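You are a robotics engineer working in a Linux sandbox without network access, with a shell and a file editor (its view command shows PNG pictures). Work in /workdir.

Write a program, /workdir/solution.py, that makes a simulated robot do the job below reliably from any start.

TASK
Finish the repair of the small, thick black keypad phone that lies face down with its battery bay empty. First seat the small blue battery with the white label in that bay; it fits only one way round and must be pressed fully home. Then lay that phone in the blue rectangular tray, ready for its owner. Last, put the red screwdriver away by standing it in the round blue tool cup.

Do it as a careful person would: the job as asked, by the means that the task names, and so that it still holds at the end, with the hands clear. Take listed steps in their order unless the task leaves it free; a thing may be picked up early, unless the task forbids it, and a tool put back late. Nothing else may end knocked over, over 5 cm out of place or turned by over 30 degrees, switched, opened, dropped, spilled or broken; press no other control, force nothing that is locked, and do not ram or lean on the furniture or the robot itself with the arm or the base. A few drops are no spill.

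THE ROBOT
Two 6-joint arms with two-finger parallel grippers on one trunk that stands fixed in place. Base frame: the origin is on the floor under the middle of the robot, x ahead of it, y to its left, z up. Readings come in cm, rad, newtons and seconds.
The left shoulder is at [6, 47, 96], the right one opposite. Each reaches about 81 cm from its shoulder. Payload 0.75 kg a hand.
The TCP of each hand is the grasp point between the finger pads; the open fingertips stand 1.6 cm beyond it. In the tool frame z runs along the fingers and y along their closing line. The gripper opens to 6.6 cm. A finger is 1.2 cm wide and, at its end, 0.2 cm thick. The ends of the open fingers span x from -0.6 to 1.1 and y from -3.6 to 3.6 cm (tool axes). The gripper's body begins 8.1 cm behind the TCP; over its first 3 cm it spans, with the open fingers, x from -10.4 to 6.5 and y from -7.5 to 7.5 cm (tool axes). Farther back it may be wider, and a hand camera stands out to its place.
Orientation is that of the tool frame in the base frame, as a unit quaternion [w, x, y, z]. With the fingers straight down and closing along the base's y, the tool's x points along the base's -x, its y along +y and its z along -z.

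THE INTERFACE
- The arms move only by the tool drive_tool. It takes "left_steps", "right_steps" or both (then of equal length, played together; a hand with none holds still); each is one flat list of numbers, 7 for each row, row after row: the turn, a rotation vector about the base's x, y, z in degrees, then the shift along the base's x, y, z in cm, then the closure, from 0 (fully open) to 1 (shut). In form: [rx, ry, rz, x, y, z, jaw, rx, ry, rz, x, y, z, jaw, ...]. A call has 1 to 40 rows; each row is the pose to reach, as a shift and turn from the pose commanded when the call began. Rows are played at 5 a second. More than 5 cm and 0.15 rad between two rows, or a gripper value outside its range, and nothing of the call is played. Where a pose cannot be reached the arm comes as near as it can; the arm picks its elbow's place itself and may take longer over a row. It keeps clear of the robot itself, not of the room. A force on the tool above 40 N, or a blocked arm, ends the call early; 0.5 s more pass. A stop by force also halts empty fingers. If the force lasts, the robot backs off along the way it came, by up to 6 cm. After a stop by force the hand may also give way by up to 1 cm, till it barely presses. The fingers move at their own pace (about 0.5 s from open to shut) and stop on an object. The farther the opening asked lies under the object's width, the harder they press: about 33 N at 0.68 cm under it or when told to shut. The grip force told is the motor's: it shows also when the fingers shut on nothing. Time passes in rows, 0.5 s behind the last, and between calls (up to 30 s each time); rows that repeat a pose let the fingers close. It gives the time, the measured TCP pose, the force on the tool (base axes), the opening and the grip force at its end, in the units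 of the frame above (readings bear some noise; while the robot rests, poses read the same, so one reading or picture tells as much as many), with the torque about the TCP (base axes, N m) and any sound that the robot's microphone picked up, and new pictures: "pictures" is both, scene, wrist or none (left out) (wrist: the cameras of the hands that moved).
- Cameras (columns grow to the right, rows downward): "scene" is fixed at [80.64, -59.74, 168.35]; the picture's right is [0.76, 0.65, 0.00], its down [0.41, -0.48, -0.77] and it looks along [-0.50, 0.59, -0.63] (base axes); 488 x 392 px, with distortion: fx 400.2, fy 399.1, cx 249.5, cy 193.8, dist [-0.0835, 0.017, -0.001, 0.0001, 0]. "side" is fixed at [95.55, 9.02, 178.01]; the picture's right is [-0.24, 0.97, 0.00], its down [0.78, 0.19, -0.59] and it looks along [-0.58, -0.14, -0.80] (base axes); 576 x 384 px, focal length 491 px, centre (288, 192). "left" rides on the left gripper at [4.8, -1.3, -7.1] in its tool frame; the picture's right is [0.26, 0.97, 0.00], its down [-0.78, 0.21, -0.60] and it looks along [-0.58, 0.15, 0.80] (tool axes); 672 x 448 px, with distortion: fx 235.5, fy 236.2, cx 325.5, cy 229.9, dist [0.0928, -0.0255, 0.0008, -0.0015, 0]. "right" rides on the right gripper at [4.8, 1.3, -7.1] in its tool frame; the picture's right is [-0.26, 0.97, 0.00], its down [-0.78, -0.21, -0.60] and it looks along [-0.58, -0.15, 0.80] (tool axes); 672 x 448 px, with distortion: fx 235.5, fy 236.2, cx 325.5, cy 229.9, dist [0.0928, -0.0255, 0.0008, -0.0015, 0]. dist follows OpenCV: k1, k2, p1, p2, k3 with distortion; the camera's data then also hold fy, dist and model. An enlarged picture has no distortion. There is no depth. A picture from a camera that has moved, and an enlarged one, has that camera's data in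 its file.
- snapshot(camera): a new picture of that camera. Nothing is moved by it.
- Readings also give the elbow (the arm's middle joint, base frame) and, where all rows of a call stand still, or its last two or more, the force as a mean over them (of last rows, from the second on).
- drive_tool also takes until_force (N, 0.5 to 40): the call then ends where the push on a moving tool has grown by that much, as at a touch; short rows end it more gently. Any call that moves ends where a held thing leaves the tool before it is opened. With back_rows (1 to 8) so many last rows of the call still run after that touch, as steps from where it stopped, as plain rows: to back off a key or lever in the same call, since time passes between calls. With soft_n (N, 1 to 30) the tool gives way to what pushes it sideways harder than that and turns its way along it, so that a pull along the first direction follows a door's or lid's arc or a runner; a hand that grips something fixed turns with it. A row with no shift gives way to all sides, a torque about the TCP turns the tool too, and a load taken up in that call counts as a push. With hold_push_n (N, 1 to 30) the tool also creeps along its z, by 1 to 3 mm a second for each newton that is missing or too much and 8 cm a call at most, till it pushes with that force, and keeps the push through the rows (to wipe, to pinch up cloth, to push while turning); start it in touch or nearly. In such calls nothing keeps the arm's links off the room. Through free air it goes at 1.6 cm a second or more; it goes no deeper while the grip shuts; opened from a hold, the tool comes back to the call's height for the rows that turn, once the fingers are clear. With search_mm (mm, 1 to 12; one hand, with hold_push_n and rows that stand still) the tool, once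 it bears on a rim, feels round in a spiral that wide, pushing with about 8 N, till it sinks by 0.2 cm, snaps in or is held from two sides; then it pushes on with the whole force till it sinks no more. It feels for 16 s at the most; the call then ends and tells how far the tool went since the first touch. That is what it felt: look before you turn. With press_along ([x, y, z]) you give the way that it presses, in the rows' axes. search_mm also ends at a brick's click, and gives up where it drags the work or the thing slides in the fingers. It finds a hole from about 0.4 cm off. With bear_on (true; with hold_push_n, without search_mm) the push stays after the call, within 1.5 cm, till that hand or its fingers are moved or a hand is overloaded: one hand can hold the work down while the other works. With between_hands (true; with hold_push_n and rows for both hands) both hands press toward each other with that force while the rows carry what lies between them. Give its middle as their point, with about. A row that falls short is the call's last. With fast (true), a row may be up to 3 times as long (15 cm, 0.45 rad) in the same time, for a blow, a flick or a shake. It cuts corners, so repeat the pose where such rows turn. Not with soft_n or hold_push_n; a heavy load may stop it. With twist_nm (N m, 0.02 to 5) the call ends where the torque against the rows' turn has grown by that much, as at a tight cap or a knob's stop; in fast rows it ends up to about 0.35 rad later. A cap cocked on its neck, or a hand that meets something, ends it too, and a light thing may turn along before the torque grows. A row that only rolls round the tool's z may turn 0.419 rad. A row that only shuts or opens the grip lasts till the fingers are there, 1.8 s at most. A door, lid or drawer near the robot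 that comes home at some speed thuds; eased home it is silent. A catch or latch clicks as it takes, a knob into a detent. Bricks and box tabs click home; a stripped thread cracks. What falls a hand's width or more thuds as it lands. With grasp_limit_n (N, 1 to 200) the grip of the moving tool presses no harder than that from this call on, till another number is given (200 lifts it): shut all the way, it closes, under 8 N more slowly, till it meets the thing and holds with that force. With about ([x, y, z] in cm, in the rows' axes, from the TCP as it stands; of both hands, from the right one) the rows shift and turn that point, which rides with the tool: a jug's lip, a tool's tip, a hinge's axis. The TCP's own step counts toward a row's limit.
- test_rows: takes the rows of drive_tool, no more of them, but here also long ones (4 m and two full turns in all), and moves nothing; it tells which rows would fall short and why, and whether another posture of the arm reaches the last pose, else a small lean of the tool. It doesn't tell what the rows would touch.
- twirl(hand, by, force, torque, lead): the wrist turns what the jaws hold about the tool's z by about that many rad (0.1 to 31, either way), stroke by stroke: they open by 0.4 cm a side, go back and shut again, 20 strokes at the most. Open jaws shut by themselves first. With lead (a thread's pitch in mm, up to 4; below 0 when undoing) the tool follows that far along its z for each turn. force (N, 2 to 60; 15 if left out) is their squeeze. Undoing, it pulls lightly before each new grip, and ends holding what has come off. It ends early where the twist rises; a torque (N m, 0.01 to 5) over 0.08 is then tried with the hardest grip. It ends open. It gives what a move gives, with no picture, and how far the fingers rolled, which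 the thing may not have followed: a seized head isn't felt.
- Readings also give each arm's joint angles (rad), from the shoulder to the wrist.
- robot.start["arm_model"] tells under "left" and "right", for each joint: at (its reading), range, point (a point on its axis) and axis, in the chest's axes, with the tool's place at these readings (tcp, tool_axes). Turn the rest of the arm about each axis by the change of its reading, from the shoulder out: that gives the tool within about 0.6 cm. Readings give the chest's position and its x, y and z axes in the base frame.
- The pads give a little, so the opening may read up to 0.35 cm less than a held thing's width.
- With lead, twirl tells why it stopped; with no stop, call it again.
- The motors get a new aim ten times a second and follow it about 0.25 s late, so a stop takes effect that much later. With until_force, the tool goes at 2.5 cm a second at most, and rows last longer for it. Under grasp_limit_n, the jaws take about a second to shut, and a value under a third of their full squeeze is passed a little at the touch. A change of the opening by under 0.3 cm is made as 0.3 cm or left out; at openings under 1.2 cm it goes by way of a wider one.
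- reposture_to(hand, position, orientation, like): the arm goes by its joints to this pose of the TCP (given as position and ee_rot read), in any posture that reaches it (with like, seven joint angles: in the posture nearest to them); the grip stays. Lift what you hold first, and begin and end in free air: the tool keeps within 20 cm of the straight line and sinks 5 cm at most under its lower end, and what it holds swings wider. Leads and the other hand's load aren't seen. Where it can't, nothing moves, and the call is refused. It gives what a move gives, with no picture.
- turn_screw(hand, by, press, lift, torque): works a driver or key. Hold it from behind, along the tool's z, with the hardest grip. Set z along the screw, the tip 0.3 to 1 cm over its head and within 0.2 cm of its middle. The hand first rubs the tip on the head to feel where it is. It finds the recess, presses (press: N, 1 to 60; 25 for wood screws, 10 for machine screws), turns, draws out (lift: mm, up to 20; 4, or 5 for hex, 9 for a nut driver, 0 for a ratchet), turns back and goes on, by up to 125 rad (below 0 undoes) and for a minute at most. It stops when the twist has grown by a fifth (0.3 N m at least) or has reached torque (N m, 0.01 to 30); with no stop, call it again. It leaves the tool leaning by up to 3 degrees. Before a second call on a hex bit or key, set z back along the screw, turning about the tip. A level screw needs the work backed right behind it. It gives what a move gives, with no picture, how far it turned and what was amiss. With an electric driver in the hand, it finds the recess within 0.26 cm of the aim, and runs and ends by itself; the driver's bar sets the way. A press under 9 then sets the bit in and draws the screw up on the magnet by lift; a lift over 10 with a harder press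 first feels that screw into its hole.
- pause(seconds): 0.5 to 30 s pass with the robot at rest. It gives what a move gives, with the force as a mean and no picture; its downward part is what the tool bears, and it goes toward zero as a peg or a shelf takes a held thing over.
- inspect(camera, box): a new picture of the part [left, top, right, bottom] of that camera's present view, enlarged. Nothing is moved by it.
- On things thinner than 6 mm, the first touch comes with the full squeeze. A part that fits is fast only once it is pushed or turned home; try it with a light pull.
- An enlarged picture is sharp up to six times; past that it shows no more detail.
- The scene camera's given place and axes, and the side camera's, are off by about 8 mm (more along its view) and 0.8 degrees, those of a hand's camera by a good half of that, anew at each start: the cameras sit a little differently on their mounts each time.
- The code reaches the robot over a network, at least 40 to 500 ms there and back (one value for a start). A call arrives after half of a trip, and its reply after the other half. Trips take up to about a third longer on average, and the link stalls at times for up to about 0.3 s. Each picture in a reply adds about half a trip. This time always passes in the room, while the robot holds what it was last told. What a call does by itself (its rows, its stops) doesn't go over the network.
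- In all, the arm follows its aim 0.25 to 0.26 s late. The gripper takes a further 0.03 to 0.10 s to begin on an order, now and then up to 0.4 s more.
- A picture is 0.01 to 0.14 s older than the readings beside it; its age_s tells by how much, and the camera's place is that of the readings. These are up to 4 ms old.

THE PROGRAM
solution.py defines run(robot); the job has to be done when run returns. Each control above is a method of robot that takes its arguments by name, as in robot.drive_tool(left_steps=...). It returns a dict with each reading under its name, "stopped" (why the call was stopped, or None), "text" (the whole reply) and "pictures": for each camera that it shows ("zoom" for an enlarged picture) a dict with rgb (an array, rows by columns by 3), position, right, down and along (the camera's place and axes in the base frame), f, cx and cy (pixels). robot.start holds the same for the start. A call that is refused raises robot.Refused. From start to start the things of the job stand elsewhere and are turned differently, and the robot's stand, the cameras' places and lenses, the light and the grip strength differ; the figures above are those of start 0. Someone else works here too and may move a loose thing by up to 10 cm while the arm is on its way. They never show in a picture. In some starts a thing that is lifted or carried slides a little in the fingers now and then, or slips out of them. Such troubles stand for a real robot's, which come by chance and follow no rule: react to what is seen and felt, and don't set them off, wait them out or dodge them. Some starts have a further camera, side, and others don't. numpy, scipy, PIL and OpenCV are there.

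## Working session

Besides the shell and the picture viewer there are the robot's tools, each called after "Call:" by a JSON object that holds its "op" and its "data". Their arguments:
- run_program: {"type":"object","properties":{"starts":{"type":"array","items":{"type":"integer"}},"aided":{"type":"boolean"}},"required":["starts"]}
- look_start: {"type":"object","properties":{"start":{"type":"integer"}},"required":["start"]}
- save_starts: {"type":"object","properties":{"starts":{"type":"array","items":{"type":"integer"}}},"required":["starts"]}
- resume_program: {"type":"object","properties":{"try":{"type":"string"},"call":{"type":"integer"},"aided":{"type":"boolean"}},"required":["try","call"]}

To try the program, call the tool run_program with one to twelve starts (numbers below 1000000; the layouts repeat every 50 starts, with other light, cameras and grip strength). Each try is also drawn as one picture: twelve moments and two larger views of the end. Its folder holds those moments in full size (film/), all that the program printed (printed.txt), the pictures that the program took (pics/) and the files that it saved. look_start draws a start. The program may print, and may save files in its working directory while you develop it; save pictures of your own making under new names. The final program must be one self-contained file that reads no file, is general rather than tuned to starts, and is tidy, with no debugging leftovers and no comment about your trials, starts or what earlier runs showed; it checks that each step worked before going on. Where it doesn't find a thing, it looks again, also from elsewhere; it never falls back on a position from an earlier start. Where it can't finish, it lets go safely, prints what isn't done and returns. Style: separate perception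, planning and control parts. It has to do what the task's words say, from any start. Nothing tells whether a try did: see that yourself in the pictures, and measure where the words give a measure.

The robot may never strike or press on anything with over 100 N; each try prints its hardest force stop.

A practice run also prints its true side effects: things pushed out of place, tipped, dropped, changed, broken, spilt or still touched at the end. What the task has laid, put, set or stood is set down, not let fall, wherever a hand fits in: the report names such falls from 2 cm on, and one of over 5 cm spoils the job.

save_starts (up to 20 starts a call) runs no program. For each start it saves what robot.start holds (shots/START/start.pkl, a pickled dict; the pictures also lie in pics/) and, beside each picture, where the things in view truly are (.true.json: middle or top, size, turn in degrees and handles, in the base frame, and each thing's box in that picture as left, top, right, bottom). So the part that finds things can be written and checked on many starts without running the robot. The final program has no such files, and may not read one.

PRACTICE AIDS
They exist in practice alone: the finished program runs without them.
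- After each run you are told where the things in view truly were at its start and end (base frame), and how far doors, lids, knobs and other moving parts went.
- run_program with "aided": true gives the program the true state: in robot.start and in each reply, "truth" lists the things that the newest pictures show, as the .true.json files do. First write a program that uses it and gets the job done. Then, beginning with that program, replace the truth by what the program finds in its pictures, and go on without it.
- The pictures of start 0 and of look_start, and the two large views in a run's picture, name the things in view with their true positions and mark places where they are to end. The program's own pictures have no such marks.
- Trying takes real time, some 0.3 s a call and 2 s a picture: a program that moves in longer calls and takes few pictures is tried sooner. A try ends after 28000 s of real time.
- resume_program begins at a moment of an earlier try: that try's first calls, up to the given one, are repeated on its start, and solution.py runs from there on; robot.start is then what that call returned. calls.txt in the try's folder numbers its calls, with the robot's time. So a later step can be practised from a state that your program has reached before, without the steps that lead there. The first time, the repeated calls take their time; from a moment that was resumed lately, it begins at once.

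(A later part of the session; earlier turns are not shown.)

```bash
cd /workdir; sed -n 251,460p src/p3_planning.py
```

```text
IN_CUP = standing_in_cup()


@dataclass
class Transfer:
    """A thing's way in one grip: the tool's pose in its frame, and its last pose in the frame of the destination's base."""
    arm: object
    hold: np.ndarray
    goal: np.ndarray
    cost: float


def reach_costs(arm, poses, holds, rise, slack=1.0):
    """The cost of being at a thing and over it, for each of its poses (rows) and each hold (columns)."""
    tools = poses[:, None] @ holds
    return arm.strain(tools, slack) + 0.5 * arm.strain(shift(z=rise) @ tools, max(slack, 1.3))


def crowding(tools, hand, things, least, up=np.array([0, 0, 1])):
    """The cost of little room for tool poses and the way down to them."""
    room = np.min([clearance(shift(*rise * up) @ tools, hand, things) for rise in (0, 1.5, 4)], 0)
    return np.where(room < least, np.inf, 0.8 / np.maximum(room, 0.1))


def without(things, *shapes):
    return {shape: pose for shape, pose in things.items() if shape not in shapes}


def lies_flat(shape, pose):
    return abs(pose[2, 3] - COUNTER_Z - shape.rest_height) < 1e-3 and tilt_of(pose) < 1e-3


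def near(points, things, distance):
    """The things that are, seen from above, at most so far from some of these points."""
    return [shape for shape, pose in things.items()
            if distance_to(shape, apply(inverse(pose), points * (1, 1, 0)), False).min() <= distance]


def supports_of(shape, pose, things):
    """The things that a thing at this pose lies on, lies in or leans against."""
    if lies_flat(shape, pose) or not shape.may_lean:
        return []
    points = apply(pose, outline_points(shape) * (0.7 if tilt_of(pose) < 0.13 else 1.1))
    return near(points, without(things, shape, BATTERY, SCREWDRIVER), 0.0)


def riders_of(shape, things):
    return [other for other, pose in things.items() if shape in supports_of(other, pose, things)]


def neighbours_of(shape, things):
    return near(apply(things[shape], outline_points(shape)), without(things, shape), 2.5)


def is_stuck(shape, things):
    """Whether a thing has to be dragged free before a grip: there is no room for one, or a thin thing leans."""
    pose = things[shape]
    leans = tilt_of(pose) > 0.13 and apply(pose, shape.corners)[:, 2].min() < COUNTER_Z + 0.45
    return shape is BATTERY and leans or not len(grips_of(shape, things)[0])


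def grips_of(shape, things):
    """The holds for picking a thing up where it lies, and their costs. One that doesn't lie flat takes any that fits."""
    pose, hand = things[shape], Hand(HANDLING[shape].opening)
    if lies_flat(shape, pose):
        (holds, costs), least = holds_of(shape, 4, 1) if shape is SCREWDRIVER else holds_of(shape, 3, 1, [0.0]), 0.3
    else:
        (holds, costs), least = holds_of(shape), 0.04
    costs = costs + crowding(pose @ holds, hand, without(things, shape), least, pose[:3, 2])
    usable = np.isfinite(costs) & (height_of(pose @ holds, hand) > -0.15)
    return holds[usable], costs[usable]


def plan_transfer(arms, shape, destination, things, former=None):
    """The cheapest way to bring a thing to a destination in one grip, or None.

    A held thing keeps its grip, and holds like that of a former plan are preferred.
    """
    handling, plans = HANDLING[shape], []
    holder = [arm for arm in arms if arm.hand.load is shape]
    holds, grip_costs = (inverse(holder[0].hand.grip)[None], np.zeros(1)) if holder else grips_of(shape, things)
    if former:
        grip_costs = grip_costs + [2 * gap(hold, former.hold)[1] for hold in holds]
    for arm in holder or arms:
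        if holder:
            first, costs = arm.pose[None], grip_costs
        else:
            first = things[shape] @ holds
            costs = grip_costs + reach_costs(arm, things[shape][None], holds, 3.0, 1.2 if former else 1.0)[0]
        goals = destination.goals(things)
        costs = costs + destination.costs[:, None] + reach_costs(arm, goals, holds, destination.rise, 1.35 if holder else 1.2 if former else 1.0)
        costs = costs + 0.05 * np.abs(arm.kinematics.joints(goals[:, None] @ holds) - arm.kinematics.joints(first)).sum(-1)
        order = np.argsort(costs, axis=None)[:600]
        rows, columns = np.unravel_index(order[np.isfinite(costs.flat[order])], costs.shape)
        if len(rows):
            others = without(things, shape, PHONE if destination is IN_BAY else None)
            tools = goals[rows] @ holds[columns]
            totals = costs[rows, columns] + crowding(tools, Hand(handling.width + 0.5), others, 0.05 if holder else 0.2)
            best = np.argmin(totals)
            plans.append(Transfer(arm, holds[columns[best]], destination.poses[rows[best]], totals[best]))
    return min((plan for plan in plans if np.isfinite(plan.cost)), key=lambda plan: plan.cost, default=None)


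def rough_costs(arms, shape, starts, goals, rise):
    """By reach alone, the cost of a transfer from each start, or to each goal if there is but one start."""
    holds, costs = holds_of(shape, 1, 1, [0.0])
    best = np.inf
    for arm in arms:
        there = reach_costs(arm, goals, holds, rise)
        both = costs + reach_costs(arm, starts, holds, 3.0) + (there if len(starts) == 1 else there.min(0))
        best = np.minimum(best, both.min(1))
    return best


def free_spots(shape, things, ground):
    """Flat poses on the ground with room around them, and what each costs."""
    spots = np.array([flat_pose(x, y, yaw) @ shift(z=shape.rest_height) for x, y, yaw in itertools.product(
        *(np.arange(low, high, 2.0) for low, high in zip(ground.low + 0.6, ground.high)), np.radians(np.arange(0, 360, 15)))])
    spots = spots[(ground.outside(spots[:, :3, 3]) < -2.0) & (ground.outside(carried(spots, box([0], (-6, 6), [0]))).max(-1) < 1.0)]
    outline = outline_points(shape)
    outline = outline[outline[:, 2] == outline[:, 2].min()]
    room = np.full(len(spots), 10.0)
    for other, pose in without(things, shape).items():
        room = np.minimum(room, distance_to(other, apply(inverse(pose), carried(spots, outline)), False).min(-1))
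    return spots[room > 2.0], 0.3 * np.maximum(4.0 - room[room > 2.0], 0)


def nearest_spot(arm, things, ground):
    """A free spot near a hand where it can lay its load down, or None."""
    spots, costs = free_spots(arm.hand.load, things, ground)
    tools = spots @ inverse(arm.hand.grip)
    costs = costs + reach_costs(arm, spots, inverse(arm.hand.grip)[None], 2.5, 1.2)[:, 0]
    costs = costs + 0.3 * np.abs(arm.kinematics.joints(tools) - arm.kinematics.joints(arm.pose)) @ (8, 8, 4, 2, 2, 1)
    order = np.argsort(costs)[:300]
    costs = costs[order] + crowding(tools[order], Hand(), without(things, arm.hand.load), 0.5)
    return spots[order[np.argmin(costs)]] if np.isfinite(costs).any() else None


def plan_touch(arms, pose, yaws, things):
    """An arm and a tool pose, as upright as may be, with the fingertips at a level pose's origin; or None."""
    choices = list(itertools.product(yaws, np.radians(np.arange(-24, 31, 6))))
    holds = np.array([hold_at(0, 0, yaw, tilt) for yaw, tilt in choices])
    tools, plans = pose @ holds, []
    for arm in arms:
        costs = [5 * tilt ** 2 + 0.5 * abs(np.cos(yaw)) + 0.03 * gap(tool, arm.pose)[0] + 0.3 * gap(tool, arm.pose)[1]
                 for (yaw, tilt), tool in zip(choices, tools)]
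        costs = costs + reach_costs(arm, pose[None], holds, 3.0, 1.3)[0] + crowding(tools, Hand(1.0), things, 0.3)
        plans.append((costs.min(), arm, tools[np.argmin(costs)]))
    cost, arm, tool = min(plans, key=lambda plan: plan[0])
    return (arm, tool) if np.isfinite(cost) else None


def dragging_spot(shape, pose):
    """Where to put a fingertip on a thing to drag it: on its top, toward its low side if it leans."""
    corners = apply(pose, shape.corners[shape.corners[:, 2] == shape.corners[:, 2].max()])
    weights = 1 + np.tanh(corners[:, 2].mean() - corners[:, 2]) / 3
    return shift(*np.average(corners, 0, weights)) @ turn("z", yaw_of(pose))


def plan_drag(arm, tool, shape, things, ground):
    """A short, level shift that gives a thing the most room without running it into another."""
    headings, lengths = np.radians(np.arange(0, 360, 15)), np.arange(0, 10.1, 0.5)
    shifts = lengths[:, None] * np.stack([np.cos(headings), np.sin(headings), 0 * headings], -1)[:, None]
    outline = apply(things[shape], outline_points(shape))
    foot = outline[outline[:, 2] < outline[:, 2].min() + 0.3]
    points, room = outline * (1, 1, 0) + shifts[:, :, None], 10.0
    for other, pose in without(things, shape).items():
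        inside = other is TRAY and distance_to(other, apply(inverse(pose), foot), False).max() == 0
        room = np.minimum(room, distance_to(other, apply(inverse(pose), points), inside))
    overlap, lack = np.maximum(0.4 - room, 0).mean(-1), np.maximum(3.0 - room, 0)
    tools = np.tile(tool, (*shifts.shape[:2], 1, 1))
    tools[..., :3, 3] += shifts
    costs = lengths + 3 * lack.max(-1) + 8 * lack.mean(-1) + np.minimum(arm.strain(tools, 1.4), 30)
    costs += 3 * np.maximum(ground.outside(things[shape][:3, 3] + shifts) + 3, 0)
    costs += 50 * (np.logical_or.accumulate(overlap > overlap[:, :1] + 0.005, axis=1) | (lengths < 1.5))
    return shifts[np.unravel_index(np.argmin(costs), costs.shape)]


def onward_cost(arms, shape, things):
    """What the transfers cost that are still to come and that depend on where a thing lies."""
    if shape is PHONE:
        seating, laying = plan_transfer(arms, BATTERY, IN_BAY, things), plan_transfer(arms, PHONE, IN_TRAY, things)
        return (seating.cost if seating else np.inf) + (laying.cost if laying else 8.0)
    plan = plan_transfer(arms, shape, DESTINATIONS[shape], things)
    return plan.cost if plan else np.inf


def plan_detour(arms, shape, things, ground):
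    """The best free spot to bring a thing to first, and what the whole then costs."""
    spots, costs = free_spots(shape, things, ground)
    if not len(spots):
        return None, np.inf
    start, destination = things[shape], DESTINATIONS[shape]
    costs = costs + 0.03 * np.linalg.norm((spots - start)[:, :2, 3], axis=1)
    rough = costs + rough_costs(arms, shape, start[None], spots, 2.5)
    onward = rough_costs(arms, shape, spots, destination.goals(things), destination.rise)
    if shape is PHONE:
        onward = np.minimum(onward, 8.0) + rough_costs(arms, BATTERY, things[BATTERY][None], spots @ PHONE.seat, 2.5)
    best = (None, np.inf)
    for rank, index in enumerate(np.argsort(rough + onward)[:120]):
        if not np.isfinite(rough[index] + onward[index]) or rank >= 15 and best[0] is not None:
            break
        first = plan_transfer(arms, shape, on_counter(spots[index]), things)
        total = first.cost + costs[index] + onward_cost(arms, shape, {**things, shape: spots[index]}) if first else np.inf
        if total < best[1]:
            best = (spots[index], total)
    return best


DESTINATIONS = {BATTERY: IN_BAY, PHONE: IN_TRAY, LOADED_PHONE: IN_TRAY, SCREWDRIVER: IN_CUP}
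```

```bash
cd /workdir; cat src/p4_control.py
```

```text
# ---------------------------------------------------------------- control: the arms

class Setback(Exception):
    """Something went wrong that a fresh attempt may put right."""


class Lost(Setback):
    """A thing was not found anywhere."""


class Arm:
    """One arm with its gripper and camera.

    The readings are off by a lean and an offset that change slowly with the posture. They are
    measured against things that lie flat, and `pose` and all targets are free of them.
    """
    play = np.array([2.5, 19, 5, 1, 2, 2]) * 1e-3
    sag = np.array([0, 26, 0, 0, 0, 0]) * 1e-3
    least_bend = 0.5

    def __init__(self, robot, side):
        self.robot, self.side = robot, side
        self.kinematics = Kinematics(robot.start, side)
        self.lean, self.offset, self.mount = np.eye(3), np.zeros(3), np.eye(4)
        self.hand, self.jaw, self.snap_heard = Hand(), 0.0, False
        self.note(robot.start)
        self.first_picture, self.first_reading = robot.start["pictures"][side], self.reading

    def note(self, reply):
        w, x, y, z = reply[self.side + "_ee_rot"]
        self.reading = pose_of(Rotation.from_quat([x, y, z, w]).as_matrix(), reply[self.side + "_position"])
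        self.hand.opening = float(reply[self.side + "_opening"])
        self.bears_on = reply[self.side + "_wrist_force"][2] > 15

    @property
    def pose(self):
        return pose_of(self.lean @ self.reading[:3, :3], self.reading[:3, 3] + self.offset)

    def as_read(self, pose):
        return pose_of(self.lean.T @ pose[:3, :3], pose[:3, 3] - self.offset)

    def strain(self, poses, slack=1.0):
        return self.kinematics.strain(poses, slack)

    def levelled(self, seen, yaw=None):
        """The turn about the tool that makes a pose level, and gives it this yaw if given; and the pose so turned."""
        rotation = rotation_by(unit(np.cross(seen[:3, 2], (0, 0, 1))) * tilt_of(seen))
        if yaw is not None:
            rotation = rotation_by((0, 0, yaw - yaw_of(rotation @ seen[:3, :3]))) @ rotation
        tool = self.pose[:3, 3]
        return rotation, pose_of(rotation @ seen[:3, :3], tool + rotation @ (seen[:3, 3] - tool))

    def drive(self, readings, **options):
        """Play a row for each of these poses, given as they would be read."""
        base, reply = self.reading, None
        for first in range(0, len(readings), 40):
            chunk = readings[first:first + 40]
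            rows = [[*np.degrees(rotation_vector(pose @ inverse(base))), *(pose - base)[:3, 3], self.jaw] for pose in chunk]
            reply = self.robot.drive_tool(**{self.side + "_steps": np.ravel(rows).tolist()}, **options)
            self.note(reply)
            self.snap_heard |= any(sound in reply["text"].partition("heard:")[2] for sound in ("snap", "click"))
            base = chunk[-1]
            if reply["stopped"]:
                break
        return reply

    def rows(self, corners, stride):
        """Poses that lead through the corners, each joint pushed through its play and let off at the end, less the arm's sag."""
        start = joints = self.kinematics.joints(self.reading)
        points = []
        for corner in corners:
            target = self.kinematics.joints(self.as_read(corner), self.least_bend)
            change = target - joints
            span = max(np.abs(change[:3]) @ (60, 60, 45) + np.abs(change[3:5]).sum() * 20, np.abs(change[5]) * 28)
            if span < 0.02:
                continue
            push = np.clip(change / 0.002, -1, 1) * self.play
            points += [point + push for point in [joints, *between(joints, target, int(span / stride) + 1), target]]
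            joints = target
        poses = [self.reading]
        for point in points + [joints]:
            pose = self.kinematics.forward(point - self.sag * (np.sin(point) - np.sin(start)))
            distance, angle = gap(poses[-1], pose)
            count = int(max(distance / 4.8, angle / 0.145)) + 1
            poses += [blend(poses[-1], pose, (step + 1) / count) for step in range(count)]
        return poses[1:]

    def move(self, *corners, stride=4.0):
        reply = self.drive(self.rows(corners, stride))
        if self.hand.load and self.hand.opening < 0.5 * HANDLING[self.hand.load].width:
            raise Setback(f"the {self.hand.load.name} slipped out of the fingers")
        if reply["stopped"]:
            raise Setback(f"the {self.side} arm was stopped: {reply['stopped']}")

    def slide(self, target, stride=1.5):
        """Move along a straight line."""
        count = int(gap(self.pose, target)[0] / 5) + 1
        self.move(*(blend(self.pose, target, (step + 1) / count) for step in range(count)), stride=stride)

    def settle(self, target, tolerance=0.1):
        """Move straight to a near target, and correct until the reading is within the tolerance or the hand bears on something."""
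        for _ in range(4):
            distance, angle = gap(self.pose, target)
            if distance + 4 * angle < tolerance or self.bears_on and target[2, 3] < self.pose[2, 3]:
                break
            self.slide(target)

    def travel(self, target, things):
        corners = route(self.kinematics, self.pose, target, self.hand, things)
        if corners is None:
            raise Setback(f"the {self.side} hand has no clear way")
        self.move(*corners, stride=3.0 if self.hand.load else 4.0)

    def set_opening(self, opening):
        self.jaw = float(np.clip(1 - opening / FULL_OPENING, 0, 1))
        self.drive([self.reading] * 2)

    def press(self, force, way=np.zeros(3)):
        """Press straight down for some seconds, then go along a level way while pressing on."""
        stroke = between(self.reading, shift(*way) @ self.reading, int(np.linalg.norm(way) / 0.4) + 1)
        self.drive([self.reading] * 14 + stroke, hold_push_n=force, press_along=[0, 0, -1])

    def eye(self):
        """The hand's camera in the tool frame, with the fingers and the load marked as hidden."""
        view = View(self.first_picture, self.mount @ inverse(self.first_reading))
        for hull in self.hand.hulls():
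            view.hide(hull)
        return view

    def calibrate(self):
        """Find how the camera sits on its mount, from the open fingers before two backgrounds."""
        first = View(self.first_picture, inverse(self.first_reading))
        sighting = find_fingers([first, View(zoom(self.robot, self.side, first, FINGERS.corners, 1.0), inverse(self.reading))])
        self.mount = inverse(sighting.pose)
        return sighting.support > 0.5

    def view(self, points=None, margin=0.0):
        """A new picture with the fingers marked as hidden, enlarged around some points if these are given."""
        if points is None:
            picture = self.robot.snapshot(camera=self.side)["pictures"][self.side]
        else:
            picture = zoom(self.robot, self.side, self.eye(), apply(inverse(self.pose), points), margin)
        view = View(picture, self.pose @ self.mount @ inverse(self.reading))
        for hull in finger_hulls(self.hand.opening):
            view.hide(apply(self.pose, hull))
        return view


def zoom(robot, camera, view, points, margin):
    """An enlarged picture of what a camera's view shows of some points and a margin around them."""
    pixels, pad = view.project(points), margin * view.scale(points)
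    low = np.clip(pixels.min(0) - pad, 0, view.size - 60)
    high = np.clip(pixels.max(0) + pad, low + 60, view.size)
    return robot.inspect(camera=camera, box=[int(value) for value in (*low, *high)])["pictures"]["zoom"]


# ---------------------------------------------------------------- control: looking

class FixedCamera:
    """A camera in the room. It remembers where it saw things that no hand has touched since.

    Its offset is measured against the first sighting of such a thing by a hand's camera.
    """

    def __init__(self, robot, name):
        self.robot, self.name = robot, name
        self.seen, self.offset = {}, None

    def view(self, points=None, margin=0.0):
        if points is None:
            return View(self.robot.snapshot(camera=self.name)["pictures"][self.name])
        return View(zoom(self.robot, self.name, View(self.robot.start["pictures"][self.name]), points, margin))

    def view_of(self, area):
        return self.view(box(area[:2], area[2:], (COUNTER_Z, COUNTER_Z + 4)))

    def corrected(self, pose):
        return pose if self.offset is None else shift(*self.offset) @ pose


class Lookout:
    """Keeps the poses of the things that no hand holds, as the cameras show them."""
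    area = (22, 72, -44, 48)
    tiles = ((24, 64, -38, 2), (24, 64, -16, 24), (24, 64, 6, 46))

    def __init__(self, robot):
        self.cameras = [FixedCamera(robot, name) for name in ("side", "scene") if name in robot.start["pictures"]]
        self.things = {}

    def put(self, shape, pose):
        """Note a thing's pose. What lies on the thing goes along."""
        if shape in self.things:
            pose = like(shape, pose, self.things[shape])
            for rider in riders_of(shape, self.things):
                self.things[rider] = pose @ inverse(self.things[shape]) @ self.things[rider]
        self.things[shape] = pose

    def touch(self, shape):
        """Note that a thing may have been shifted or turned."""
        for camera in self.cameras:
            camera.seen.pop(shape, None)

    def take(self, shape):
        """Strike a thing off; gives its pose."""
        self.touch(shape)
        return self.things.pop(shape)

    def witness(self, shape, pose):
        """The fixed camera that saw a thing at about this pose, or None."""
        return next((camera for camera in self.cameras
                     if shape in camera.seen and not has_moved(shape, pose, camera.corrected(camera.seen[shape]), 4.5)), None)

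    def rests(self, shape, pose):
        """Whether a thing seen at this pose lies on the bare counter."""
        if not shape.may_lean or self.witness(shape, pose) and lies_flat(shape, self.things[shape]) and tilt_of(pose) < 0.2:
            return True
        level = abs(pose[2, 3] - COUNTER_Z - shape.rest_height) < 2.3 and tilt_of(pose) < 0.13
        return level and not supports_of(shape, pose, self.things)

    def put_as_seen(self, shape, pose):
        self.put(shape, laid_flat(shape, pose) if self.rests(shape, pose) else pose)

    def look_of(self, shape):
        return PHONE_BACK if shape is PHONE and riders_of(PHONE, self.things) else shape

    def spot(self, shape, view, area, enlarged):
        """Search a view for a thing; gives the first likely pose that an enlarged picture bears out, or None."""
        for lift in (0.0, 1.4, 3.0) if shape.may_lean and shape in self.things else (0.0,):
            for candidate in search(self.look_of(shape), view, area, lift)[:2]:
                if candidate.support > 0.6 * shape.least_support:
                    sighting = recognise(self.look_of(shape), enlarged(apply(candidate.pose, shape.corners), 2.5), candidate.pose, 2.0)
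                    if sighting:
                        return sighting.pose
        return None

    def note(self, camera, shape, pose):
        """Note a fixed camera's sighting."""
        self.touch(shape)
        self.put_as_seen(shape, camera.corrected(pose))
        camera.seen[shape] = pose

    def find(self, shapes):
        """Search the fixed cameras' pictures: where the things last were, whole, and in parts. Gives those not found."""
        missing = list(shapes)
        last = [around(self.things[shape], 14) for shape in shapes if shape in self.things]
        for area, camera in itertools.product((*last, self.area, *self.tiles), self.cameras):
            view = missing and (camera.view() if area is self.area else camera.view_of(area))
            for shape in list(missing):
                pose = self.spot(shape, view, area, camera.view)
                if pose is not None:
                    self.note(camera, shape, pose)
                    missing.remove(shape)
        return missing

    def watch(self, shape):
        """Look for a thing with the fixed cameras around where it was; gives the camera that sees it, and its pose there."""
        area = around(self.things[shape], 13)
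        for camera in sorted(self.cameras, key=lambda camera: shape not in camera.seen):
            pose = self.spot(shape, camera.view_of(area), area, camera.view)
            if pose is not None:
                return camera, pose
        return None, None

    def was_moved(self, shape):
        """Whether a fixed camera shows a thing at another place than before; that place is noted."""
        camera, pose = self.watch(shape)
        moved = camera and (has_moved(shape, pose, camera.seen[shape], 1.5) if shape in camera.seen
                            else has_moved(shape, camera.corrected(pose), self.things[shape], 4.5))
        if moved:
            self.note(camera, shape, pose)
        return bool(moved)

    def sighting(self, arm, shape, doubt):
        guess = self.things[shape]
        return recognise(self.look_of(shape), self.covered(arm.view(apply(guess, shape.corners), doubt + 0.4), arm, shape), guess, doubt)

    def look(self, arm, shape, doubt):
        """Sight a thing with a hand's camera where it is expected; tells whether it was seen."""
        sighting = self.sighting(arm, shape, doubt)
        if sighting:
            self.accept(arm, shape, sighting.pose)
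        return sighting is not None

    def glance(self, arm, shape, doubt):
        """Sight a thing on the side, as far as it shows, and learn nothing else from it."""
        sighting = self.sighting(arm, shape, doubt)
        if sighting:
            self.put_as_seen(shape, sighting.pose)

    def look_around(self, arm, shape, area):
        """Search all of a hand camera's picture for a thing; tells whether it was seen."""
        def view(*part):
            return self.covered(arm.view(*part), arm, None)

        pose = self.spot(shape, view(), area, view)
        if pose is not None:
            self.accept(arm, shape, pose)
        return pose is not None

    def covered(self, view, arm, shape):
        """The view with what the hand's load covers marked as hidden, and what lies on the thing."""
        if arm.hand.load:
            view.hide(apply(arm.pose @ arm.hand.grip, arm.hand.load.corners))
        for rider in riders_of(shape, self.things):
            view.hide(apply(self.things[rider], rider.corners))
        return view

    def measure_grip(self, arm):
        """Measure how the load lies in the hand; tells whether it was seen."""
        load, expected = arm.hand.load, arm.pose @ arm.hand.grip
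        sighting = recognise_held(load, arm.view(apply(expected, load.corners), 1.0), expected)
        if sighting:
            arm.hand.grip = inverse(arm.pose) @ sighting.pose
        return sighting is not None

    def accept(self, arm, shape, seen):
        """Note a hand camera's sighting, and learn from it the errors of the arm and of the fixed camera."""
        camera = self.witness(shape, seen)
        if self.rests(shape, seen):
            rotation, level = arm.levelled(seen, yaw_of(like(shape, camera.seen[shape], seen)) if camera else None)
            seen = laid_flat(shape, level)
            arm.lean, arm.offset = rotation @ arm.lean, arm.offset + (seen - level)[:3, 3]
        self.put(shape, seen)
        if camera and camera.offset is None:
            camera.offset = (seen - camera.seen[shape])[:3, 3] * (1, 1, 0)
            for other in without(camera.seen, shape):
                self.things[other] = camera.corrected(self.things[other])
```

```bash
cd /workdir; cat src/p5_job.py
```

```text
# ---------------------------------------------------------------- control: handling things

class Worker:
    """Finds, picks up and sets down things with the two arms."""

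    def __init__(self, robot):
        self.arms = [Arm(robot, side) for side in ("left", "right")]
        self.lookout = Lookout(robot)
        self.things = self.lookout.things
        self.ground = self.errors_at_grip = None
        self.dropped = {}

    def holder(self, shape):
        return next((arm for arm in self.arms if arm.hand.load is shape), None)

    def park(self, arm):
        """Take an empty hand up and aside, out of the cameras' and the other arm's way."""
        target = shift(25, 0.87 * arm.kinematics.shoulder[1], COUNTER_Z + 23) @ turn("y", np.pi)
        if not arm.hand.load and gap(arm.pose, target)[0] > 4:
            arm.travel(target, self.things)

    def engage(self, arm):
        """Make an empty hand ready for work."""
        for other in self.arms:
            if other is not arm:
                self.park(other)
        arm.set_opening(FULL_OPENING)

    def survey(self, shapes):
        """Calibrate the hands' cameras, find the things, and note the free ground that they mark out."""
        for arm in self.arms:
            self.park(arm)
            for sideways in (0, 6, -6):
                arm.settle(shift(y=sideways) @ arm.pose, 2.0)
                if arm.calibrate():
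                    break
        self.find([shape for shape in shapes if shape not in self.things])
        self.ground = Ground(self.things)

    def find(self, shapes):
        """Find things anywhere: with the fixed cameras, again with the hands aside, then with the hands' cameras."""
        missing = self.lookout.find(shapes)
        if missing:
            for arm in self.arms:
                if arm.hand.load:
                    self.put_down(arm)
                self.park(arm)
            missing = self.lookout.find(missing)
        for arm, (x, y) in itertools.product(self.arms, ((32, 0.6), (32, 0.2), (42, 0.3), (44, 0.65))):
            if missing:
                self.engage(arm)
                arm.travel(shift(x, y * arm.kinematics.shoulder[1], COUNTER_Z + 20) @ turn("y", np.pi - 0.2), self.things)
                missing = [shape for shape in missing if not self.lookout.look_around(arm, shape, self.lookout.area)]
        if missing:
            raise Lost("cannot find the " + " and the ".join(shape.name for shape in missing))

    def find_dropped(self):
        """Find what has slipped out of a hand, and take a close look at it if it isn't flat and by itself."""
        for shape, arm in list(self.dropped.items()):
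            if not self.lookout.look_around(arm, shape, around(self.things[shape], 13)):
                self.find([shape])
            del self.dropped[shape]
            if not lies_flat(shape, self.things[shape]) or neighbours_of(shape, self.things):
                self.visit(shape)

    def visit(self, shape):
        """Look at a thing from above with whichever hand gets there best; gives that arm."""
        pose = self.things[shape]
        top = shift(*pose[:2, 3], apply(pose, shape.corners)[:, 2].max() + 1.0) @ turn("z", yaw_of(pose))
        arm, tool = self.reach(top, np.radians(np.arange(0, 360, 30)), without(self.things, shape))
        self.examine(arm, shape, inverse(pose) @ tool, 1.0, 1.5)
        return arm

    def reach(self, pose, yaws, things):
        """An arm, made ready, and its tool pose for bringing the fingertips to a pose."""
        plan = plan_touch(self.arms, pose, yaws, things)
        if plan is None:
            raise Setback("no hand gets there")
        self.engage(plan[0])
        return plan

    def examine(self, arm, shape, work, doubt, lowest):
        """Look at a thing from near a tool pose given in its frame; if need be from farther off, then everywhere."""
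        for farther in (0, 1, 2):
            shown = {self.lookout.look_of(thing): self.things[thing] for thing in self.stack(shape)}
            pose = viewpoint(arm, shown, self.things[shape] @ work, self.things, self.ground, doubt + farther, lowest + 2 * farther)
            if pose is not None:
                arm.travel(pose, self.things)
                unseen = self.sight(arm, shape, min(2 * doubt + farther, 2.0))
                if not unseen:
                    return
                if self.lookout.was_moved(unseen):
                    raise Setback(f"the {unseen.name} has moved")
        self.find(self.stack(shape))
        raise Setback(f"the {shape.name} cannot be seen from near")

    def stack(self, shape):
        return [*supports_of(shape, self.things[shape], self.things), shape]

    def sight(self, arm, shape, doubt):
        """Sight what a thing lies on, the thing and its neighbours; gives the first of the former that isn't seen, or None."""
        stack = self.stack(shape)
        for thing in stack:
            before = self.things[thing]
            if not (self.lookout.look(arm, thing, doubt) or self.lookout.look_around(arm, thing, around(before, 13))):
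                return thing
            if has_moved(thing, self.things[thing], before):
                raise Setback(f"the {thing.name} has moved")
        for thing in neighbours_of(shape, self.things):
            if thing not in stack and doubt > 0.5:
                self.lookout.glance(arm, thing, doubt)
        return None

    def follow(self, arm, shape):
        """Sight a thing anew during close work."""
        if self.sight(arm, shape, 0.3):
            raise Setback(f"the {shape.name} is lost from sight")

    def check_grip(self, arm):
        """Measure how the load lies in the hand. One that isn't recognised there, or has slid too far, is put down."""
        load = arm.hand.load
        seen = self.lookout.measure_grip(arm)
        if not seen:
            self.rise(arm, 1.0)
            seen = self.lookout.measure_grip(arm)
        if not seen or apply(inverse(arm.hand.grip), FINGERTIP)[2] > HANDLING[load].shallowest:
            self.put_down(arm)
            self.dropped[load] = arm
            raise Setback(f"the {load.name} has shifted in the fingers")

    def rise(self, arm, height):
        arm.slide(shift(z=height) @ arm.pose)

    def watch(self, *shapes):
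        for shape in shapes:
            if self.lookout.was_moved(shape):
                raise Setback(f"the {shape.name} has moved")

    def plan(self, shape, destination, arms=None, former=None):
        plan = plan_transfer(arms or self.arms, shape, destination, self.things, former)
        if plan is None:
            raise Setback(f"no grip brings the {shape.name} there")
        return plan

    def pick_up(self, shape, destination):
        """Grip a thing in a way that also reaches the destination, and lift it."""
        handling, plan = HANDLING[shape], self.plan(shape, destination)
        arm, over = plan.arm, np.ptp(shape.corners[:, 2]) + 0.4
        self.engage(arm)
        self.examine(arm, shape, plan.hold, 2.0, over + 2.5)
        self.watch(CUP, TRAY)
        hold = self.plan(shape, destination, [arm], plan).hold
        arm.set_opening(max(handling.opening, 4.5))
        self.examine(arm, shape, hold, 0.4, over)
        arm.set_opening(handling.opening)
        arm.settle(self.things[shape] @ shift(z=over) @ hold, 0.25)
        arm.settle(self.things[shape] @ hold)
        if shape is not SCREWDRIVER:
            self.follow(arm, shape)
            arm.settle(self.things[shape] @ hold, 0.13)
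        arm.set_opening(0.0)
        self.lookout.touch(shape)
        if abs(arm.hand.opening - handling.width + 0.1) > 0.45:
            self.dropped[shape] = arm
            raise Setback(f"the grip missed the {shape.name}")
        self.errors_at_grip = arm.lean, arm.offset
        arm.hand.load, arm.hand.grip = shape, inverse(arm.pose) @ self.lookout.take(shape)
        self.rise(arm, 2.0)
        self.check_grip(arm)

    def let_go(self, arm, spare):
        """Open the fingers by so much, and note where the load is."""
        load, pose = arm.hand.load, arm.pose @ arm.hand.grip
        arm.hand.load = None
        arm.set_opening(HANDLING[load].width + spare)
        self.lookout.put(load, pose)

    def put_on_counter(self, arm, spot):
        shape = arm.hand.load
        arm.lean, arm.offset = self.errors_at_grip
        arm.travel(shift(z=2.5) @ spot @ inverse(arm.hand.grip), self.things)
        self.lookout.measure_grip(arm)
        arm.settle(shift(z=0.8) @ spot @ inverse(arm.hand.grip), 0.4)
        arm.settle(shift(z=0.2) @ spot @ inverse(arm.hand.grip), 0.25)
        self.let_go(arm, 1.4)
        self.lookout.put(shape, laid_flat(shape, self.things[shape]))
        self.rise(arm, 3.0)

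    def put_down(self, arm):
        """Lay a hand's load on the nearest free spot."""
        spot = nearest_spot(arm, self.things, self.ground)
        if spot is None:
            raise Setback(f"no free spot for the {arm.hand.load.name}")
        self.put_on_counter(arm, spot)

    def drag(self, shape):
        """Draw a thing away from its neighbours with the shut fingers' tips on its top."""
        spot = dragging_spot(shape, self.things[shape])
        arm, tool = self.reach(spot, np.radians(np.arange(0, 360, 30)), without(self.things, shape))
        self.examine(arm, shape, inverse(self.things[shape]) @ tool, 0.8, 2.5)
        tool = shift(*(dragging_spot(shape, self.things[shape]) - spot)[:3, 3]) @ tool
        way = plan_drag(arm, tool, shape, self.things, self.ground)
        arm.set_opening(0.0)
        arm.settle(shift(z=2.5) @ tool, 0.4)
        arm.settle(shift(z=0.5) @ tool, 0.25)
        arm.press(3, way)
        self.lookout.put(shape, laid_flat(shape, shift(*way) @ self.lookout.take(shape)))
        self.dropped[shape] = arm
        self.rise(arm, 5.0)
        arm.set_opening(FULL_OPENING)
        self.find_dropped()

    def free(self, shape):
        for _ in range(2):
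            if not self.holder(shape) and is_stuck(shape, self.things):
                self.drag(shape)

    def move_within_reach(self, shape):
        """Bring a thing to a better spot first, if what is to be done with it is hard or impossible where it lies."""
        direct = onward_cost(self.arms, shape, self.things)
        if direct > 4.5:
            spot, cost = plan_detour(self.arms, shape, self.things, self.ground)
            if cost + 1.0 < direct:
                self.pick_up(shape, on_counter(spot))
                self.put_on_counter(self.holder(shape), spot)
            elif np.isinf(direct) and shape is not PHONE:
                self.drag(shape)

    def drop_useless_grip(self, shape):
        arm = self.holder(shape)
        if arm and plan_transfer([arm], shape, DESTINATIONS[shape], self.things) is None:
            self.put_down(arm)

    def take(self, shape):
        """The arm that holds a thing so that it reaches its destination; the thing is picked up or gripped anew if need be."""
        self.drop_useless_grip(shape)
        if not self.holder(shape):
            self.free(shape)
            self.move_within_reach(shape)
            self.pick_up(shape, DESTINATIONS[shape])
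        return self.holder(shape)

    def recover(self):
        """After a setback: note what has slipped out of a hand, and take the hands off the things."""
        for arm in self.arms:
            load = arm.hand.load
            if load and arm.hand.opening < 0.5 * HANDLING[load].width:
                self.lookout.put(load, laid_flat(load, arm.pose @ arm.hand.grip))
                arm.hand.load, self.dropped[load] = None, arm
            if not arm.hand.load and arm.jaw == 1.0 and arm.hand.opening > 0.5:
                arm.set_opening(min(arm.hand.opening + 1.0, FULL_OPENING))
            for _ in range(4):
                if height_of(arm.pose, arm.hand) < 2.0 or clearance(arm.pose, Hand(FULL_OPENING), self.things) < 0.3:
                    self.rise(arm, 2.5)
            if arm in self.dropped.values():
                arm.set_opening(FULL_OPENING)


# ---------------------------------------------------------------- the job

class Repair:
    """The three steps. Each starts from whatever state it finds and returns only once its result has been seen."""

    def __init__(self, robot):
        self.worker = Worker(robot)
        self.lookout, self.things = self.worker.lookout, self.worker.things

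    def survey(self):
        self.worker.survey((BATTERY, PHONE, TRAY, CUP, SCREWDRIVER))

    def seat_battery(self):
        worker = self.worker
        if worker.holder(PHONE):
            worker.put_down(worker.holder(PHONE))
        worker.find_dropped()
        worker.drop_useless_grip(BATTERY)
        if worker.holder(BATTERY):
            self.lay_in_bay(worker.holder(BATTERY))
        elif not over_bay(against_seat(self.things)):
            worker.free(BATTERY)
            if BATTERY not in riders_of(PHONE, self.things):
                worker.move_within_reach(PHONE)
            self.lay_in_bay(worker.take(BATTERY))
        elif not in_bay(against_seat(self.things)):
            if is_stuck(BATTERY, self.things):
                self.slide_into_bay()
            else:
                self.lay_in_bay(worker.take(BATTERY))
        self.press_home()
        self.lookout.take(BATTERY)
        self.lookout.put(LOADED_PHONE, self.lookout.take(PHONE))

    def lay_in_bay(self, arm):
        worker = self.worker

        def above(rise):
            """The tool's pose with the battery over its seat and the fingertips so far over the rim."""
            tool = self.things[PHONE] @ PHONE.seat @ inverse(arm.hand.grip)
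            return shift(z=PHONE.rim + rise - height_of(tool, Hand(arm.hand.opening))) @ tool

        worker.examine(arm, PHONE, PHONE.seat @ inverse(arm.hand.grip), 1.0, 2.2)
        worker.plan(BATTERY, IN_BAY)
        worker.check_grip(arm)
        worker.examine(arm, PHONE, PHONE.seat @ inverse(arm.hand.grip), 0.3, 1.5)
        arm.settle(above(0.7), 0.2)
        for rise in (0.5, 0.12, 0.12, 0.12):
            arm.settle(above(rise))
            worker.check_grip(arm)
            worker.follow(arm, PHONE)
            distance, angle = gap(arm.pose, above(0.12))
            if distance + 3 * angle < 0.13:
                break
        if apart(arm.pose, above(0.12)) > 0.2:
            raise Setback("the battery cannot be brought over the bay")
        worker.let_go(arm, 1.2)
        self.lookout.put(BATTERY, self.things[PHONE] @ PHONE.seat)
        worker.rise(arm, 2.0)

    def slide_into_bay(self):
        """Cage a battery that hangs on the bay's side between the fingertips, and slide it to the middle."""
        worker = self.worker
        x, y = against_seat(self.things)[:2, 3]
        middle = self.things[PHONE] @ PHONE.seat @ shift(0, y, PHONE.rim + 0.12 - PHONE.seat[2, 3])
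        arm, tool = worker.reach(middle, (np.pi / 2, -np.pi / 2), without(self.things, PHONE, BATTERY))
        hold = inverse(self.things[PHONE]) @ tool
        worker.examine(arm, BATTERY, inverse(self.things[BATTERY]) @ tool, 0.5, 1.5)
        for rise in (1.2, 0):
            arm.settle(self.things[PHONE] @ shift(x, 0, rise) @ hold, 0.15)
        arm.set_opening(HANDLING[BATTERY].width + 0.2)
        arm.settle(self.things[PHONE] @ hold)
        arm.set_opening(HANDLING[BATTERY].opening)
        self.lookout.put(BATTERY, self.things[PHONE] @ PHONE.seat @ shift(y=y))
        worker.rise(arm, 2.0)

    def press_home(self):
        """Press the battery's middle with the fingertips, harder each time, until it is seen to be home."""
        worker = self.worker
        top = self.things[PHONE] @ PHONE.seat @ shift(z=BATTERY.top + 0.1)
        arm, tool = worker.reach(top, np.radians(np.arange(0, 360, 30)), without(self.things, PHONE, BATTERY))
        hold = inverse(self.things[PHONE]) @ tool

        def measure():
            arm.set_opening(FULL_OPENING)
            worker.examine(arm, BATTERY, inverse(self.things[BATTERY]) @ self.things[PHONE] @ hold, 0.6, 2.0)
            if not in_bay(against_seat(self.things)):
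                raise Setback("the battery lies askew")
            return against_seat(self.things)

        before = measure()
        self.lookout.touch(PHONE)
        for force in (8, 16, 24, 30):
            arm.set_opening(1.0)
            arm.settle(shift(z=0.4) @ self.things[PHONE] @ hold, 0.2)
            arm.press(force)
            worker.rise(arm, 2.0)
            if is_home(measure(), before, any(arm.snap_heard for arm in worker.arms)):
                return
        raise Setback("the battery does not go home")

    def lay_phone(self):
        worker = self.worker
        worker.find_dropped()
        if worker.holder(LOADED_PHONE) or not in_tray(self.things):
            self.lower_into_tray(worker.take(LOADED_PHONE))
        worker.visit(LOADED_PHONE)
        if not in_tray(self.things):
            raise Setback("the phone does not lie in the tray")

    def lower_into_tray(self, arm):
        worker = self.worker
        for doubt, lowest in ((0.8, IN_TRAY.rise + 0.3), (0.3, IN_TRAY.rise)):
            goal = worker.plan(LOADED_PHONE, IN_TRAY).goal
            worker.examine(arm, TRAY, goal @ inverse(arm.hand.grip), doubt, lowest)
            worker.check_grip(arm)
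        tool = self.things[TRAY] @ goal @ inverse(arm.hand.grip)
        arm.settle(shift(z=IN_TRAY.rise - 0.3) @ tool, 0.2)
        arm.settle(shift(z=2.0) @ tool, 0.3)
        arm.settle(shift(z=0.1) @ tool, 0.2)
        worker.let_go(arm, 0.5)
        worker.rise(arm, IN_TRAY.rise + 0.5)

    def stand_screwdriver(self):
        worker = self.worker
        beside_cup = SCREWDRIVER in worker.dropped and apart(self.things[SCREWDRIVER], self.things[CUP]) < 9
        if not (beside_cup and self.seen_in_cup()):
            worker.find_dropped()
            self.lower_into_cup(worker.take(SCREWDRIVER))
            if not self.seen_in_cup():
                raise Setback("the screwdriver is not in the cup")

    def lower_into_cup(self, arm):
        worker = self.worker
        for doubt in (2.5, 1.0):
            goal = worker.plan(SCREWDRIVER, IN_CUP).goal
            worker.examine(arm, CUP, goal @ inverse(arm.hand.grip), doubt, 2.0)
            worker.check_grip(arm)
        goal = worker.plan(SCREWDRIVER, IN_CUP).goal

        def above(rise):
            return shift(z=rise) @ self.things[CUP] @ goal @ inverse(arm.hand.grip)

        arm.travel(above(IN_CUP.rise), self.things)
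        worker.watch(CUP)
        self.lookout.measure_grip(arm)
        arm.settle(above(IN_CUP.rise), 0.7)
        arm.slide(above(2.5), 2.5)
        self.lookout.look(arm, CUP, 0.5)
        arm.settle(above(0.0), 0.35)
        worker.let_go(arm, 3.0)
        worker.dropped[SCREWDRIVER] = arm
        arm.slide(shift(z=1.5) @ arm.pose @ shift(z=-8))

    def seen_in_cup(self):
        self.clear_hands()
        camera, cup = self.lookout.watch(CUP)
        return bool(camera) and red_in_cup(camera.view(apply(cup, CUP.corners), 1.0), cup) > 0.6

    def clear_hands(self):
        for arm in self.worker.arms:
            if arm.hand.load:
                self.worker.put_down(arm)
            self.worker.park(arm)


def persist(robot, worker, step, attempts):
    """Run a step, and again after each setback; gives the last setback if it never succeeds."""
    trouble = None
    for _ in range(attempts):
        try:
            if trouble:
                worker.recover()
            step()
            return None
        except (Setback, robot.Refused) as setback:
            print("setback:", setback)
            if isinstance(trouble, Lost) and isinstance(setback, Lost):
                break
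            trouble = setback
    return trouble


def run(robot):
    repair = Repair(robot)
    steps = [("finding the things", repair.survey, 2), ("seating the battery", repair.seat_battery, 14),
             ("laying the phone in the tray", repair.lay_phone, 14),
             ("standing the screwdriver in the cup", repair.stand_screwdriver, 14)]
    for index, (name, step, attempts) in enumerate(steps):
        trouble = persist(robot, repair.worker, step, attempts)
        if trouble:
            print("Not done:", ", ".join(name for name, _, _ in steps[index:]) + ";", trouble)
            break
    else:
        print("Done: the battery is home, the phone lies in the tray and the screwdriver stands in the cup.")
    if persist(robot, repair.worker, repair.clear_hands, 3):
        print("Not done: taking the hands clear.")
```

```bash
cd /workdir; cat dev/tail.py; cat dev/t_plan.py; cat dev/rep.py; cat dev/lg.sh; cat dev/build.sh; cat dev/edit.py
```

```text
import pickle, time, sys, traceback
np.set_printoptions(suppress=True,precision=2,linewidth=170)
LOG=open('log.txt','w'); CLK=[0.0,0]; TRUTH={}
def log(*a): print('%3d %6.1f'%(CLK[1],CLK[0]),*a,file=LOG,flush=True)
NAMES={'battery':'blue battery','phone':'keypad phone','phone with its battery':'keypad phone','tray':'blue parts tray','cup':'blue tool cup','screwdriver':'red screwdriver'}
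def P6(p): return np.r_[p[:3,3],np.degrees(rotation_vector(p))]
def terr(shape,p):
    t=TRUTH.get(NAMES[shape.name])
    if not t: return ''
    return 'TRUE err (%.1f %.1f %.1f) foot %.1f'%(p[0,3]-t['centre'][0],p[1,3]-t['centre'][1],(np.degrees(yaw_of(p))-t['yaw']+180)%360-180,t['foot_top_z'][0])
COUNT=[0]
def keep(view,items,tag):
    COUNT[0]+=1; n='v%03d_%s'%(COUNT[0],tag)
    pickle.dump((cv2.imencode('.png',np.uint8(view.rgb))[1],{k:(v if k!='hidden' else cv2.imencode('.png',v)[1]) for k,v in view.__dict__.items() if k not in('rgb','_images')},[(type(s).__name__,p) for s,p in items],dict(TRUTH)),open(n+'.pkl','wb'))
    return n
class Spy:
    def __init__(s,robot): s.robot=robot; s.start=robot.start; s.Refused=robot.Refused; TRUTH.update({t['name']:t for t in robot.start.get('truth',[])})
    def __getattr__(s,n):
        def f(**kw):
            CLK[1]+=1
            r=getattr(s.robot,n)(**kw); CLK[0]=r.get('clock',CLK[0])
            TRUTH.update({t['name']:t for t in r.get('truth',[])})
            if r.get('stopped'): log('STOPPED',r['stopped'])
            if 'heard:' in r['text']: log('HEARD',r['text'].partition('heard:')[2].split('\n')[0])
            for side in ('left','right'):
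                f=r.get(side+'_wrist_force')
                if f is not None and side+'_steps' in kw and abs(f[2])>11: log('FORCE',side,f)
            return r
        return f
def wrap(owner,name,after):
    f=globals()[name] if owner is None else getattr(owner,name)
    def g(*a,**k):
        r=f(*a,**k); after(r,*a,**k); return r
    if owner is None: globals()[name]=g
    else: setattr(owner,name,g)
def _rec(r,shape,view,guess,doubt):
    n=keep(view,[(shape,r.pose if r else guess),(shape,guess)],type(shape).__name__[:6]+('' if r else '_FAIL'))
    log(n,'doubt',doubt,*(('sup %.2f seen %.2f'%(r.support,r.seen),'delta',P6(inverse(guess)@r.pose),terr(shape,r.pose)) if r else ()))
wrap(None,'recognise',_rec)
def _held(r,shape,view,guess):
    n=keep(view,[(shape,r.pose if r else guess),(shape,guess)],'held'+('' if r else '_FAIL'))
    log(n,*(('sup %.2f seen %.2f'%(r.support,r.seen),'delta',P6(inverse(guess)@r.pose)) if r else ()))
wrap(None,'recognise_held',_held)
wrap(None,'find_fingers',lambda r,v:log('fingers %.2f'%r.support,P6(r.pose)))
wrap(None,'red_in_cup',lambda r,v,c:log(keep(v,[(CUP,c)],'red'),'red',r))
wrap(None,'viewpoint',lambda r,arm,shown,work,*a:log('  viewpoint',[s.name[:7] for s in shown],None if r is None else (r-work)[:3,3]))
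wrap(None,'plan_detour',lambda r,*a:log('detour',None if r[0] is None else P6(r[0]),r[1]))
wrap(Lookout,'accept',lambda r,l,arm,*a:log('  lean',arm.side,np.degrees(Rotation.from_matrix(arm.lean).as_rotvec()),'dz %.2f'%arm.offset[2]))
wrap(Arm,'settle',lambda r,arm,t,*a:log('  settle',(arm.pose-t)[:3,3],'%.1f'%np.degrees(gap(arm.pose,t)[1]),'h %.2f'%height_of(arm.pose,arm.hand)))
wrap(Arm,'travel',lambda r,arm,t,*a:log('  travel',arm.side,t[:3,3],'err',(arm.pose-t)[:3,3],'%.1f'%np.degrees(gap(arm.pose,t)[1]),'q',arm.kinematics.joints(arm.reading)))
wrap(Arm,'set_opening',lambda r,arm,o:log('  GRIP',arm.hand.opening) if o==0 else None)
wrap(Arm,'press',lambda r,arm,f,*a:log('PRESS',f,arm.snap_heard,'h %.2f'%height_of(arm.pose,arm.hand)))
wrap(Arm,'slide',lambda r,arm,t,*a:log('    slide',(arm.pose-t)[:3,3],'%.1f'%np.degrees(gap(arm.pose,t)[1])))
wrap(None,'in_bay',lambda r,o:log('BAY',r,P6(o)))
wrap(None,'in_tray',lambda r,t:log('TRAY',r,P6(inverse(t[TRAY])@t[LOADED_PHONE])))
wrap(Lookout,'was_moved',lambda r,l,s:log('  watch',[s.name] if r else []))
wrap(None,'plan_drag',lambda r,arm,tool,shape,things,g:log('DRAG',shape.name,r,P6(things[shape]),'tilt %.0f'%np.degrees(tilt_of(things[shape]))))
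wrap(Worker,'let_go',lambda r,*a:log('LET GO'))
wrap(Worker,'plan',lambda r,w,shape,*a:log('PLAN',shape.name,r.arm.side,'cost %.1f'%r.cost,'y %.1f tilt %.0f roll %.0f'%(apply(r.hold,FINGERTIP)[1],-np.degrees(np.arcsin(r.hold[2,0])),np.degrees(np.arcsin(r.hold[2,1]))),'cam %+d'%np.sign(r.hold[1,0]),'goal tilt %.0f'%np.degrees(np.arccos(-(r.goal@r.hold)[2,2]))))
_print=print
def print(*a,**k):
    if not k:
        log('>>>',*a)
        if a[0]!='setback:': _print(*a)
    else: _print(*a,**k)
_run=run
def run(robot):
    try: _run(Spy(robot))
    except Exception: log(traceback.format_exc()); raise
from lib import *
from common import *
class A:
    def __init__(s,start,side): s.side=side; s.kinematics=Kinematics(start,side); s.hand=Hand()
    def strain(s,p,slack=1.0): return s.kinematics.strain(p,slack)
def desc(p):
    if p is None: return 'none'
    h=p.hold; tip=apply(h,FINGERTIP); tilt=-np.degrees(np.arcsin(h[2,0]))
    return '%s %.1f y%.1f t%.0f'%(p.arm.side[0],p.cost,tip[1],tilt)
def layout(s):
    t=truth(s); T={sh:true_pose(t,sh) for sh in (BATTERY,PHONE,TRAY,CUP,SCREWDRIVER)}
    if T[BATTERY] is None: T[BATTERY]=flat_pose(49,-13,-np.pi/2)
    return T
if __name__=='__main__':
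  d=load(0); arms=[A(d,x) for x in ('left','right')]
  for s in range(int(sys.argv[1]),int(sys.argv[2])):
    T=layout(s); t0=time.time()
    ground=np.vstack([apply(p,sh.corners)[:,:2] for sh,p in T.items() if sh is not CUP])
    out='%d: '%s
    direct=onward_cost(arms,PHONE,T); spot,c=plan_detour(arms,PHONE,T,ground)
    out+='direct %.1f detour %.1f '%(direct,c)
    if c+1<direct:
        out+='[%s to (%.0f,%.0f,%.0f)] '%(desc(plan_transfer(arms,PHONE,on_counter(spot),T)),*spot[:2,3],np.degrees(yaw_of(spot))); T[PHONE]=spot
    out+='bat[%s] pho[%s] '%(desc(plan_transfer(arms,BATTERY,IN_BAY,T)),desc(plan_transfer(arms,PHONE,IN_TRAY,T)))
    T=without(T,PHONE,BATTERY)
    direct=onward_cost(arms,SCREWDRIVER,T); spot,c=plan_detour(arms,SCREWDRIVER,T,ground)
    out+='| direct %.1f detour %.1f '%(direct,c)
    if c+1.5<direct:
        out+='[%s to (%.0f,%.0f,%.0f)] '%(desc(plan_transfer(arms,SCREWDRIVER,on_counter(spot),T)),*spot[:2,3],np.degrees(yaw_of(spot))); T[SCREWDRIVER]=spot
    p=plan_transfer(arms,SCREWDRIVER,IN_CUP,T)
    out+='scr[%s]'%desc(p)
    if p: out+=' tool %.0f'%np.degrees(np.arccos(-(p.goal@p.hold)[2,2]))
    print(out,'%.0fs'%(time.time()-t0),flush=True)
# rep.py RUNPREFIX : setbacks and key figures per run
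import glob,sys,re,itertools
for run in sorted(glob.glob('/workdir/runs/%s*'%sys.argv[1]),key=lambda r:(r.split('/')[-1][:3],int(r.split('start')[1].split('_')[0]))):
    try: L=open(run+'/log.txt').read().split('\n')
    except OSError: continue
    ev=[(l.split()[1],l.split('>>> ')[1].replace('setback: ','').replace('the ','').replace(' with its battery','+')[:44]) for l in L if '>>>' in l]
    out=['%s %s%s'%(g[0][0].split('.')[0],k if not k.startswith('Done') else 'DONE',' x%d'%len(g) if len(g)>1 else '') for k,g in ((k,list(g)) for k,g in itertools.groupby(ev,key=lambda e:e[1]))]
    print(run.split('/')[-1],'fails',sum('FAIL' in l for l in L),'|','; '.join(out),'| CRASH' if any('Traceback' in l for l in L) else '')
#!/bin/sh
# lg.sh RUN from to [all]
if [ -n "$4" ]; then P='zzzz'; else P='settle\|lean\|viewpoint\|slide\|watch \[\]'; fi
grep -v "$P" /workdir/runs/$1/log.txt | awk -v a=$2 -v b=$3 '$2>=a && $2<=b' | sed 's/(the readings are.*//; s/; the commanded.*//; s/  */ /g; s/ with its battery/+/g' | cut -c1-170
#!/bin/sh
# usage: build.sh [extra dev files]
cd /workdir; cat src/p*.py "$@" > solution.py; python -m py_compile solution.py
class Edit:
    def __init__(s,p): s.p='/workdir/src/'+p; s.s=open(s.p).read()
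    def rep(s,a,b):
        assert s.s.count(a)==1,(s.s.count(a),a); s.s=s.s.replace(a,b)
    def span(s,a,b,new):
        i=s.s.index(a); j=len(s.s) if b is None else s.s.index(b,i+1); s.s=s.s[:i]+new+s.s[j:]
    def save(s): open(s.p,'w').write(s.s)
```

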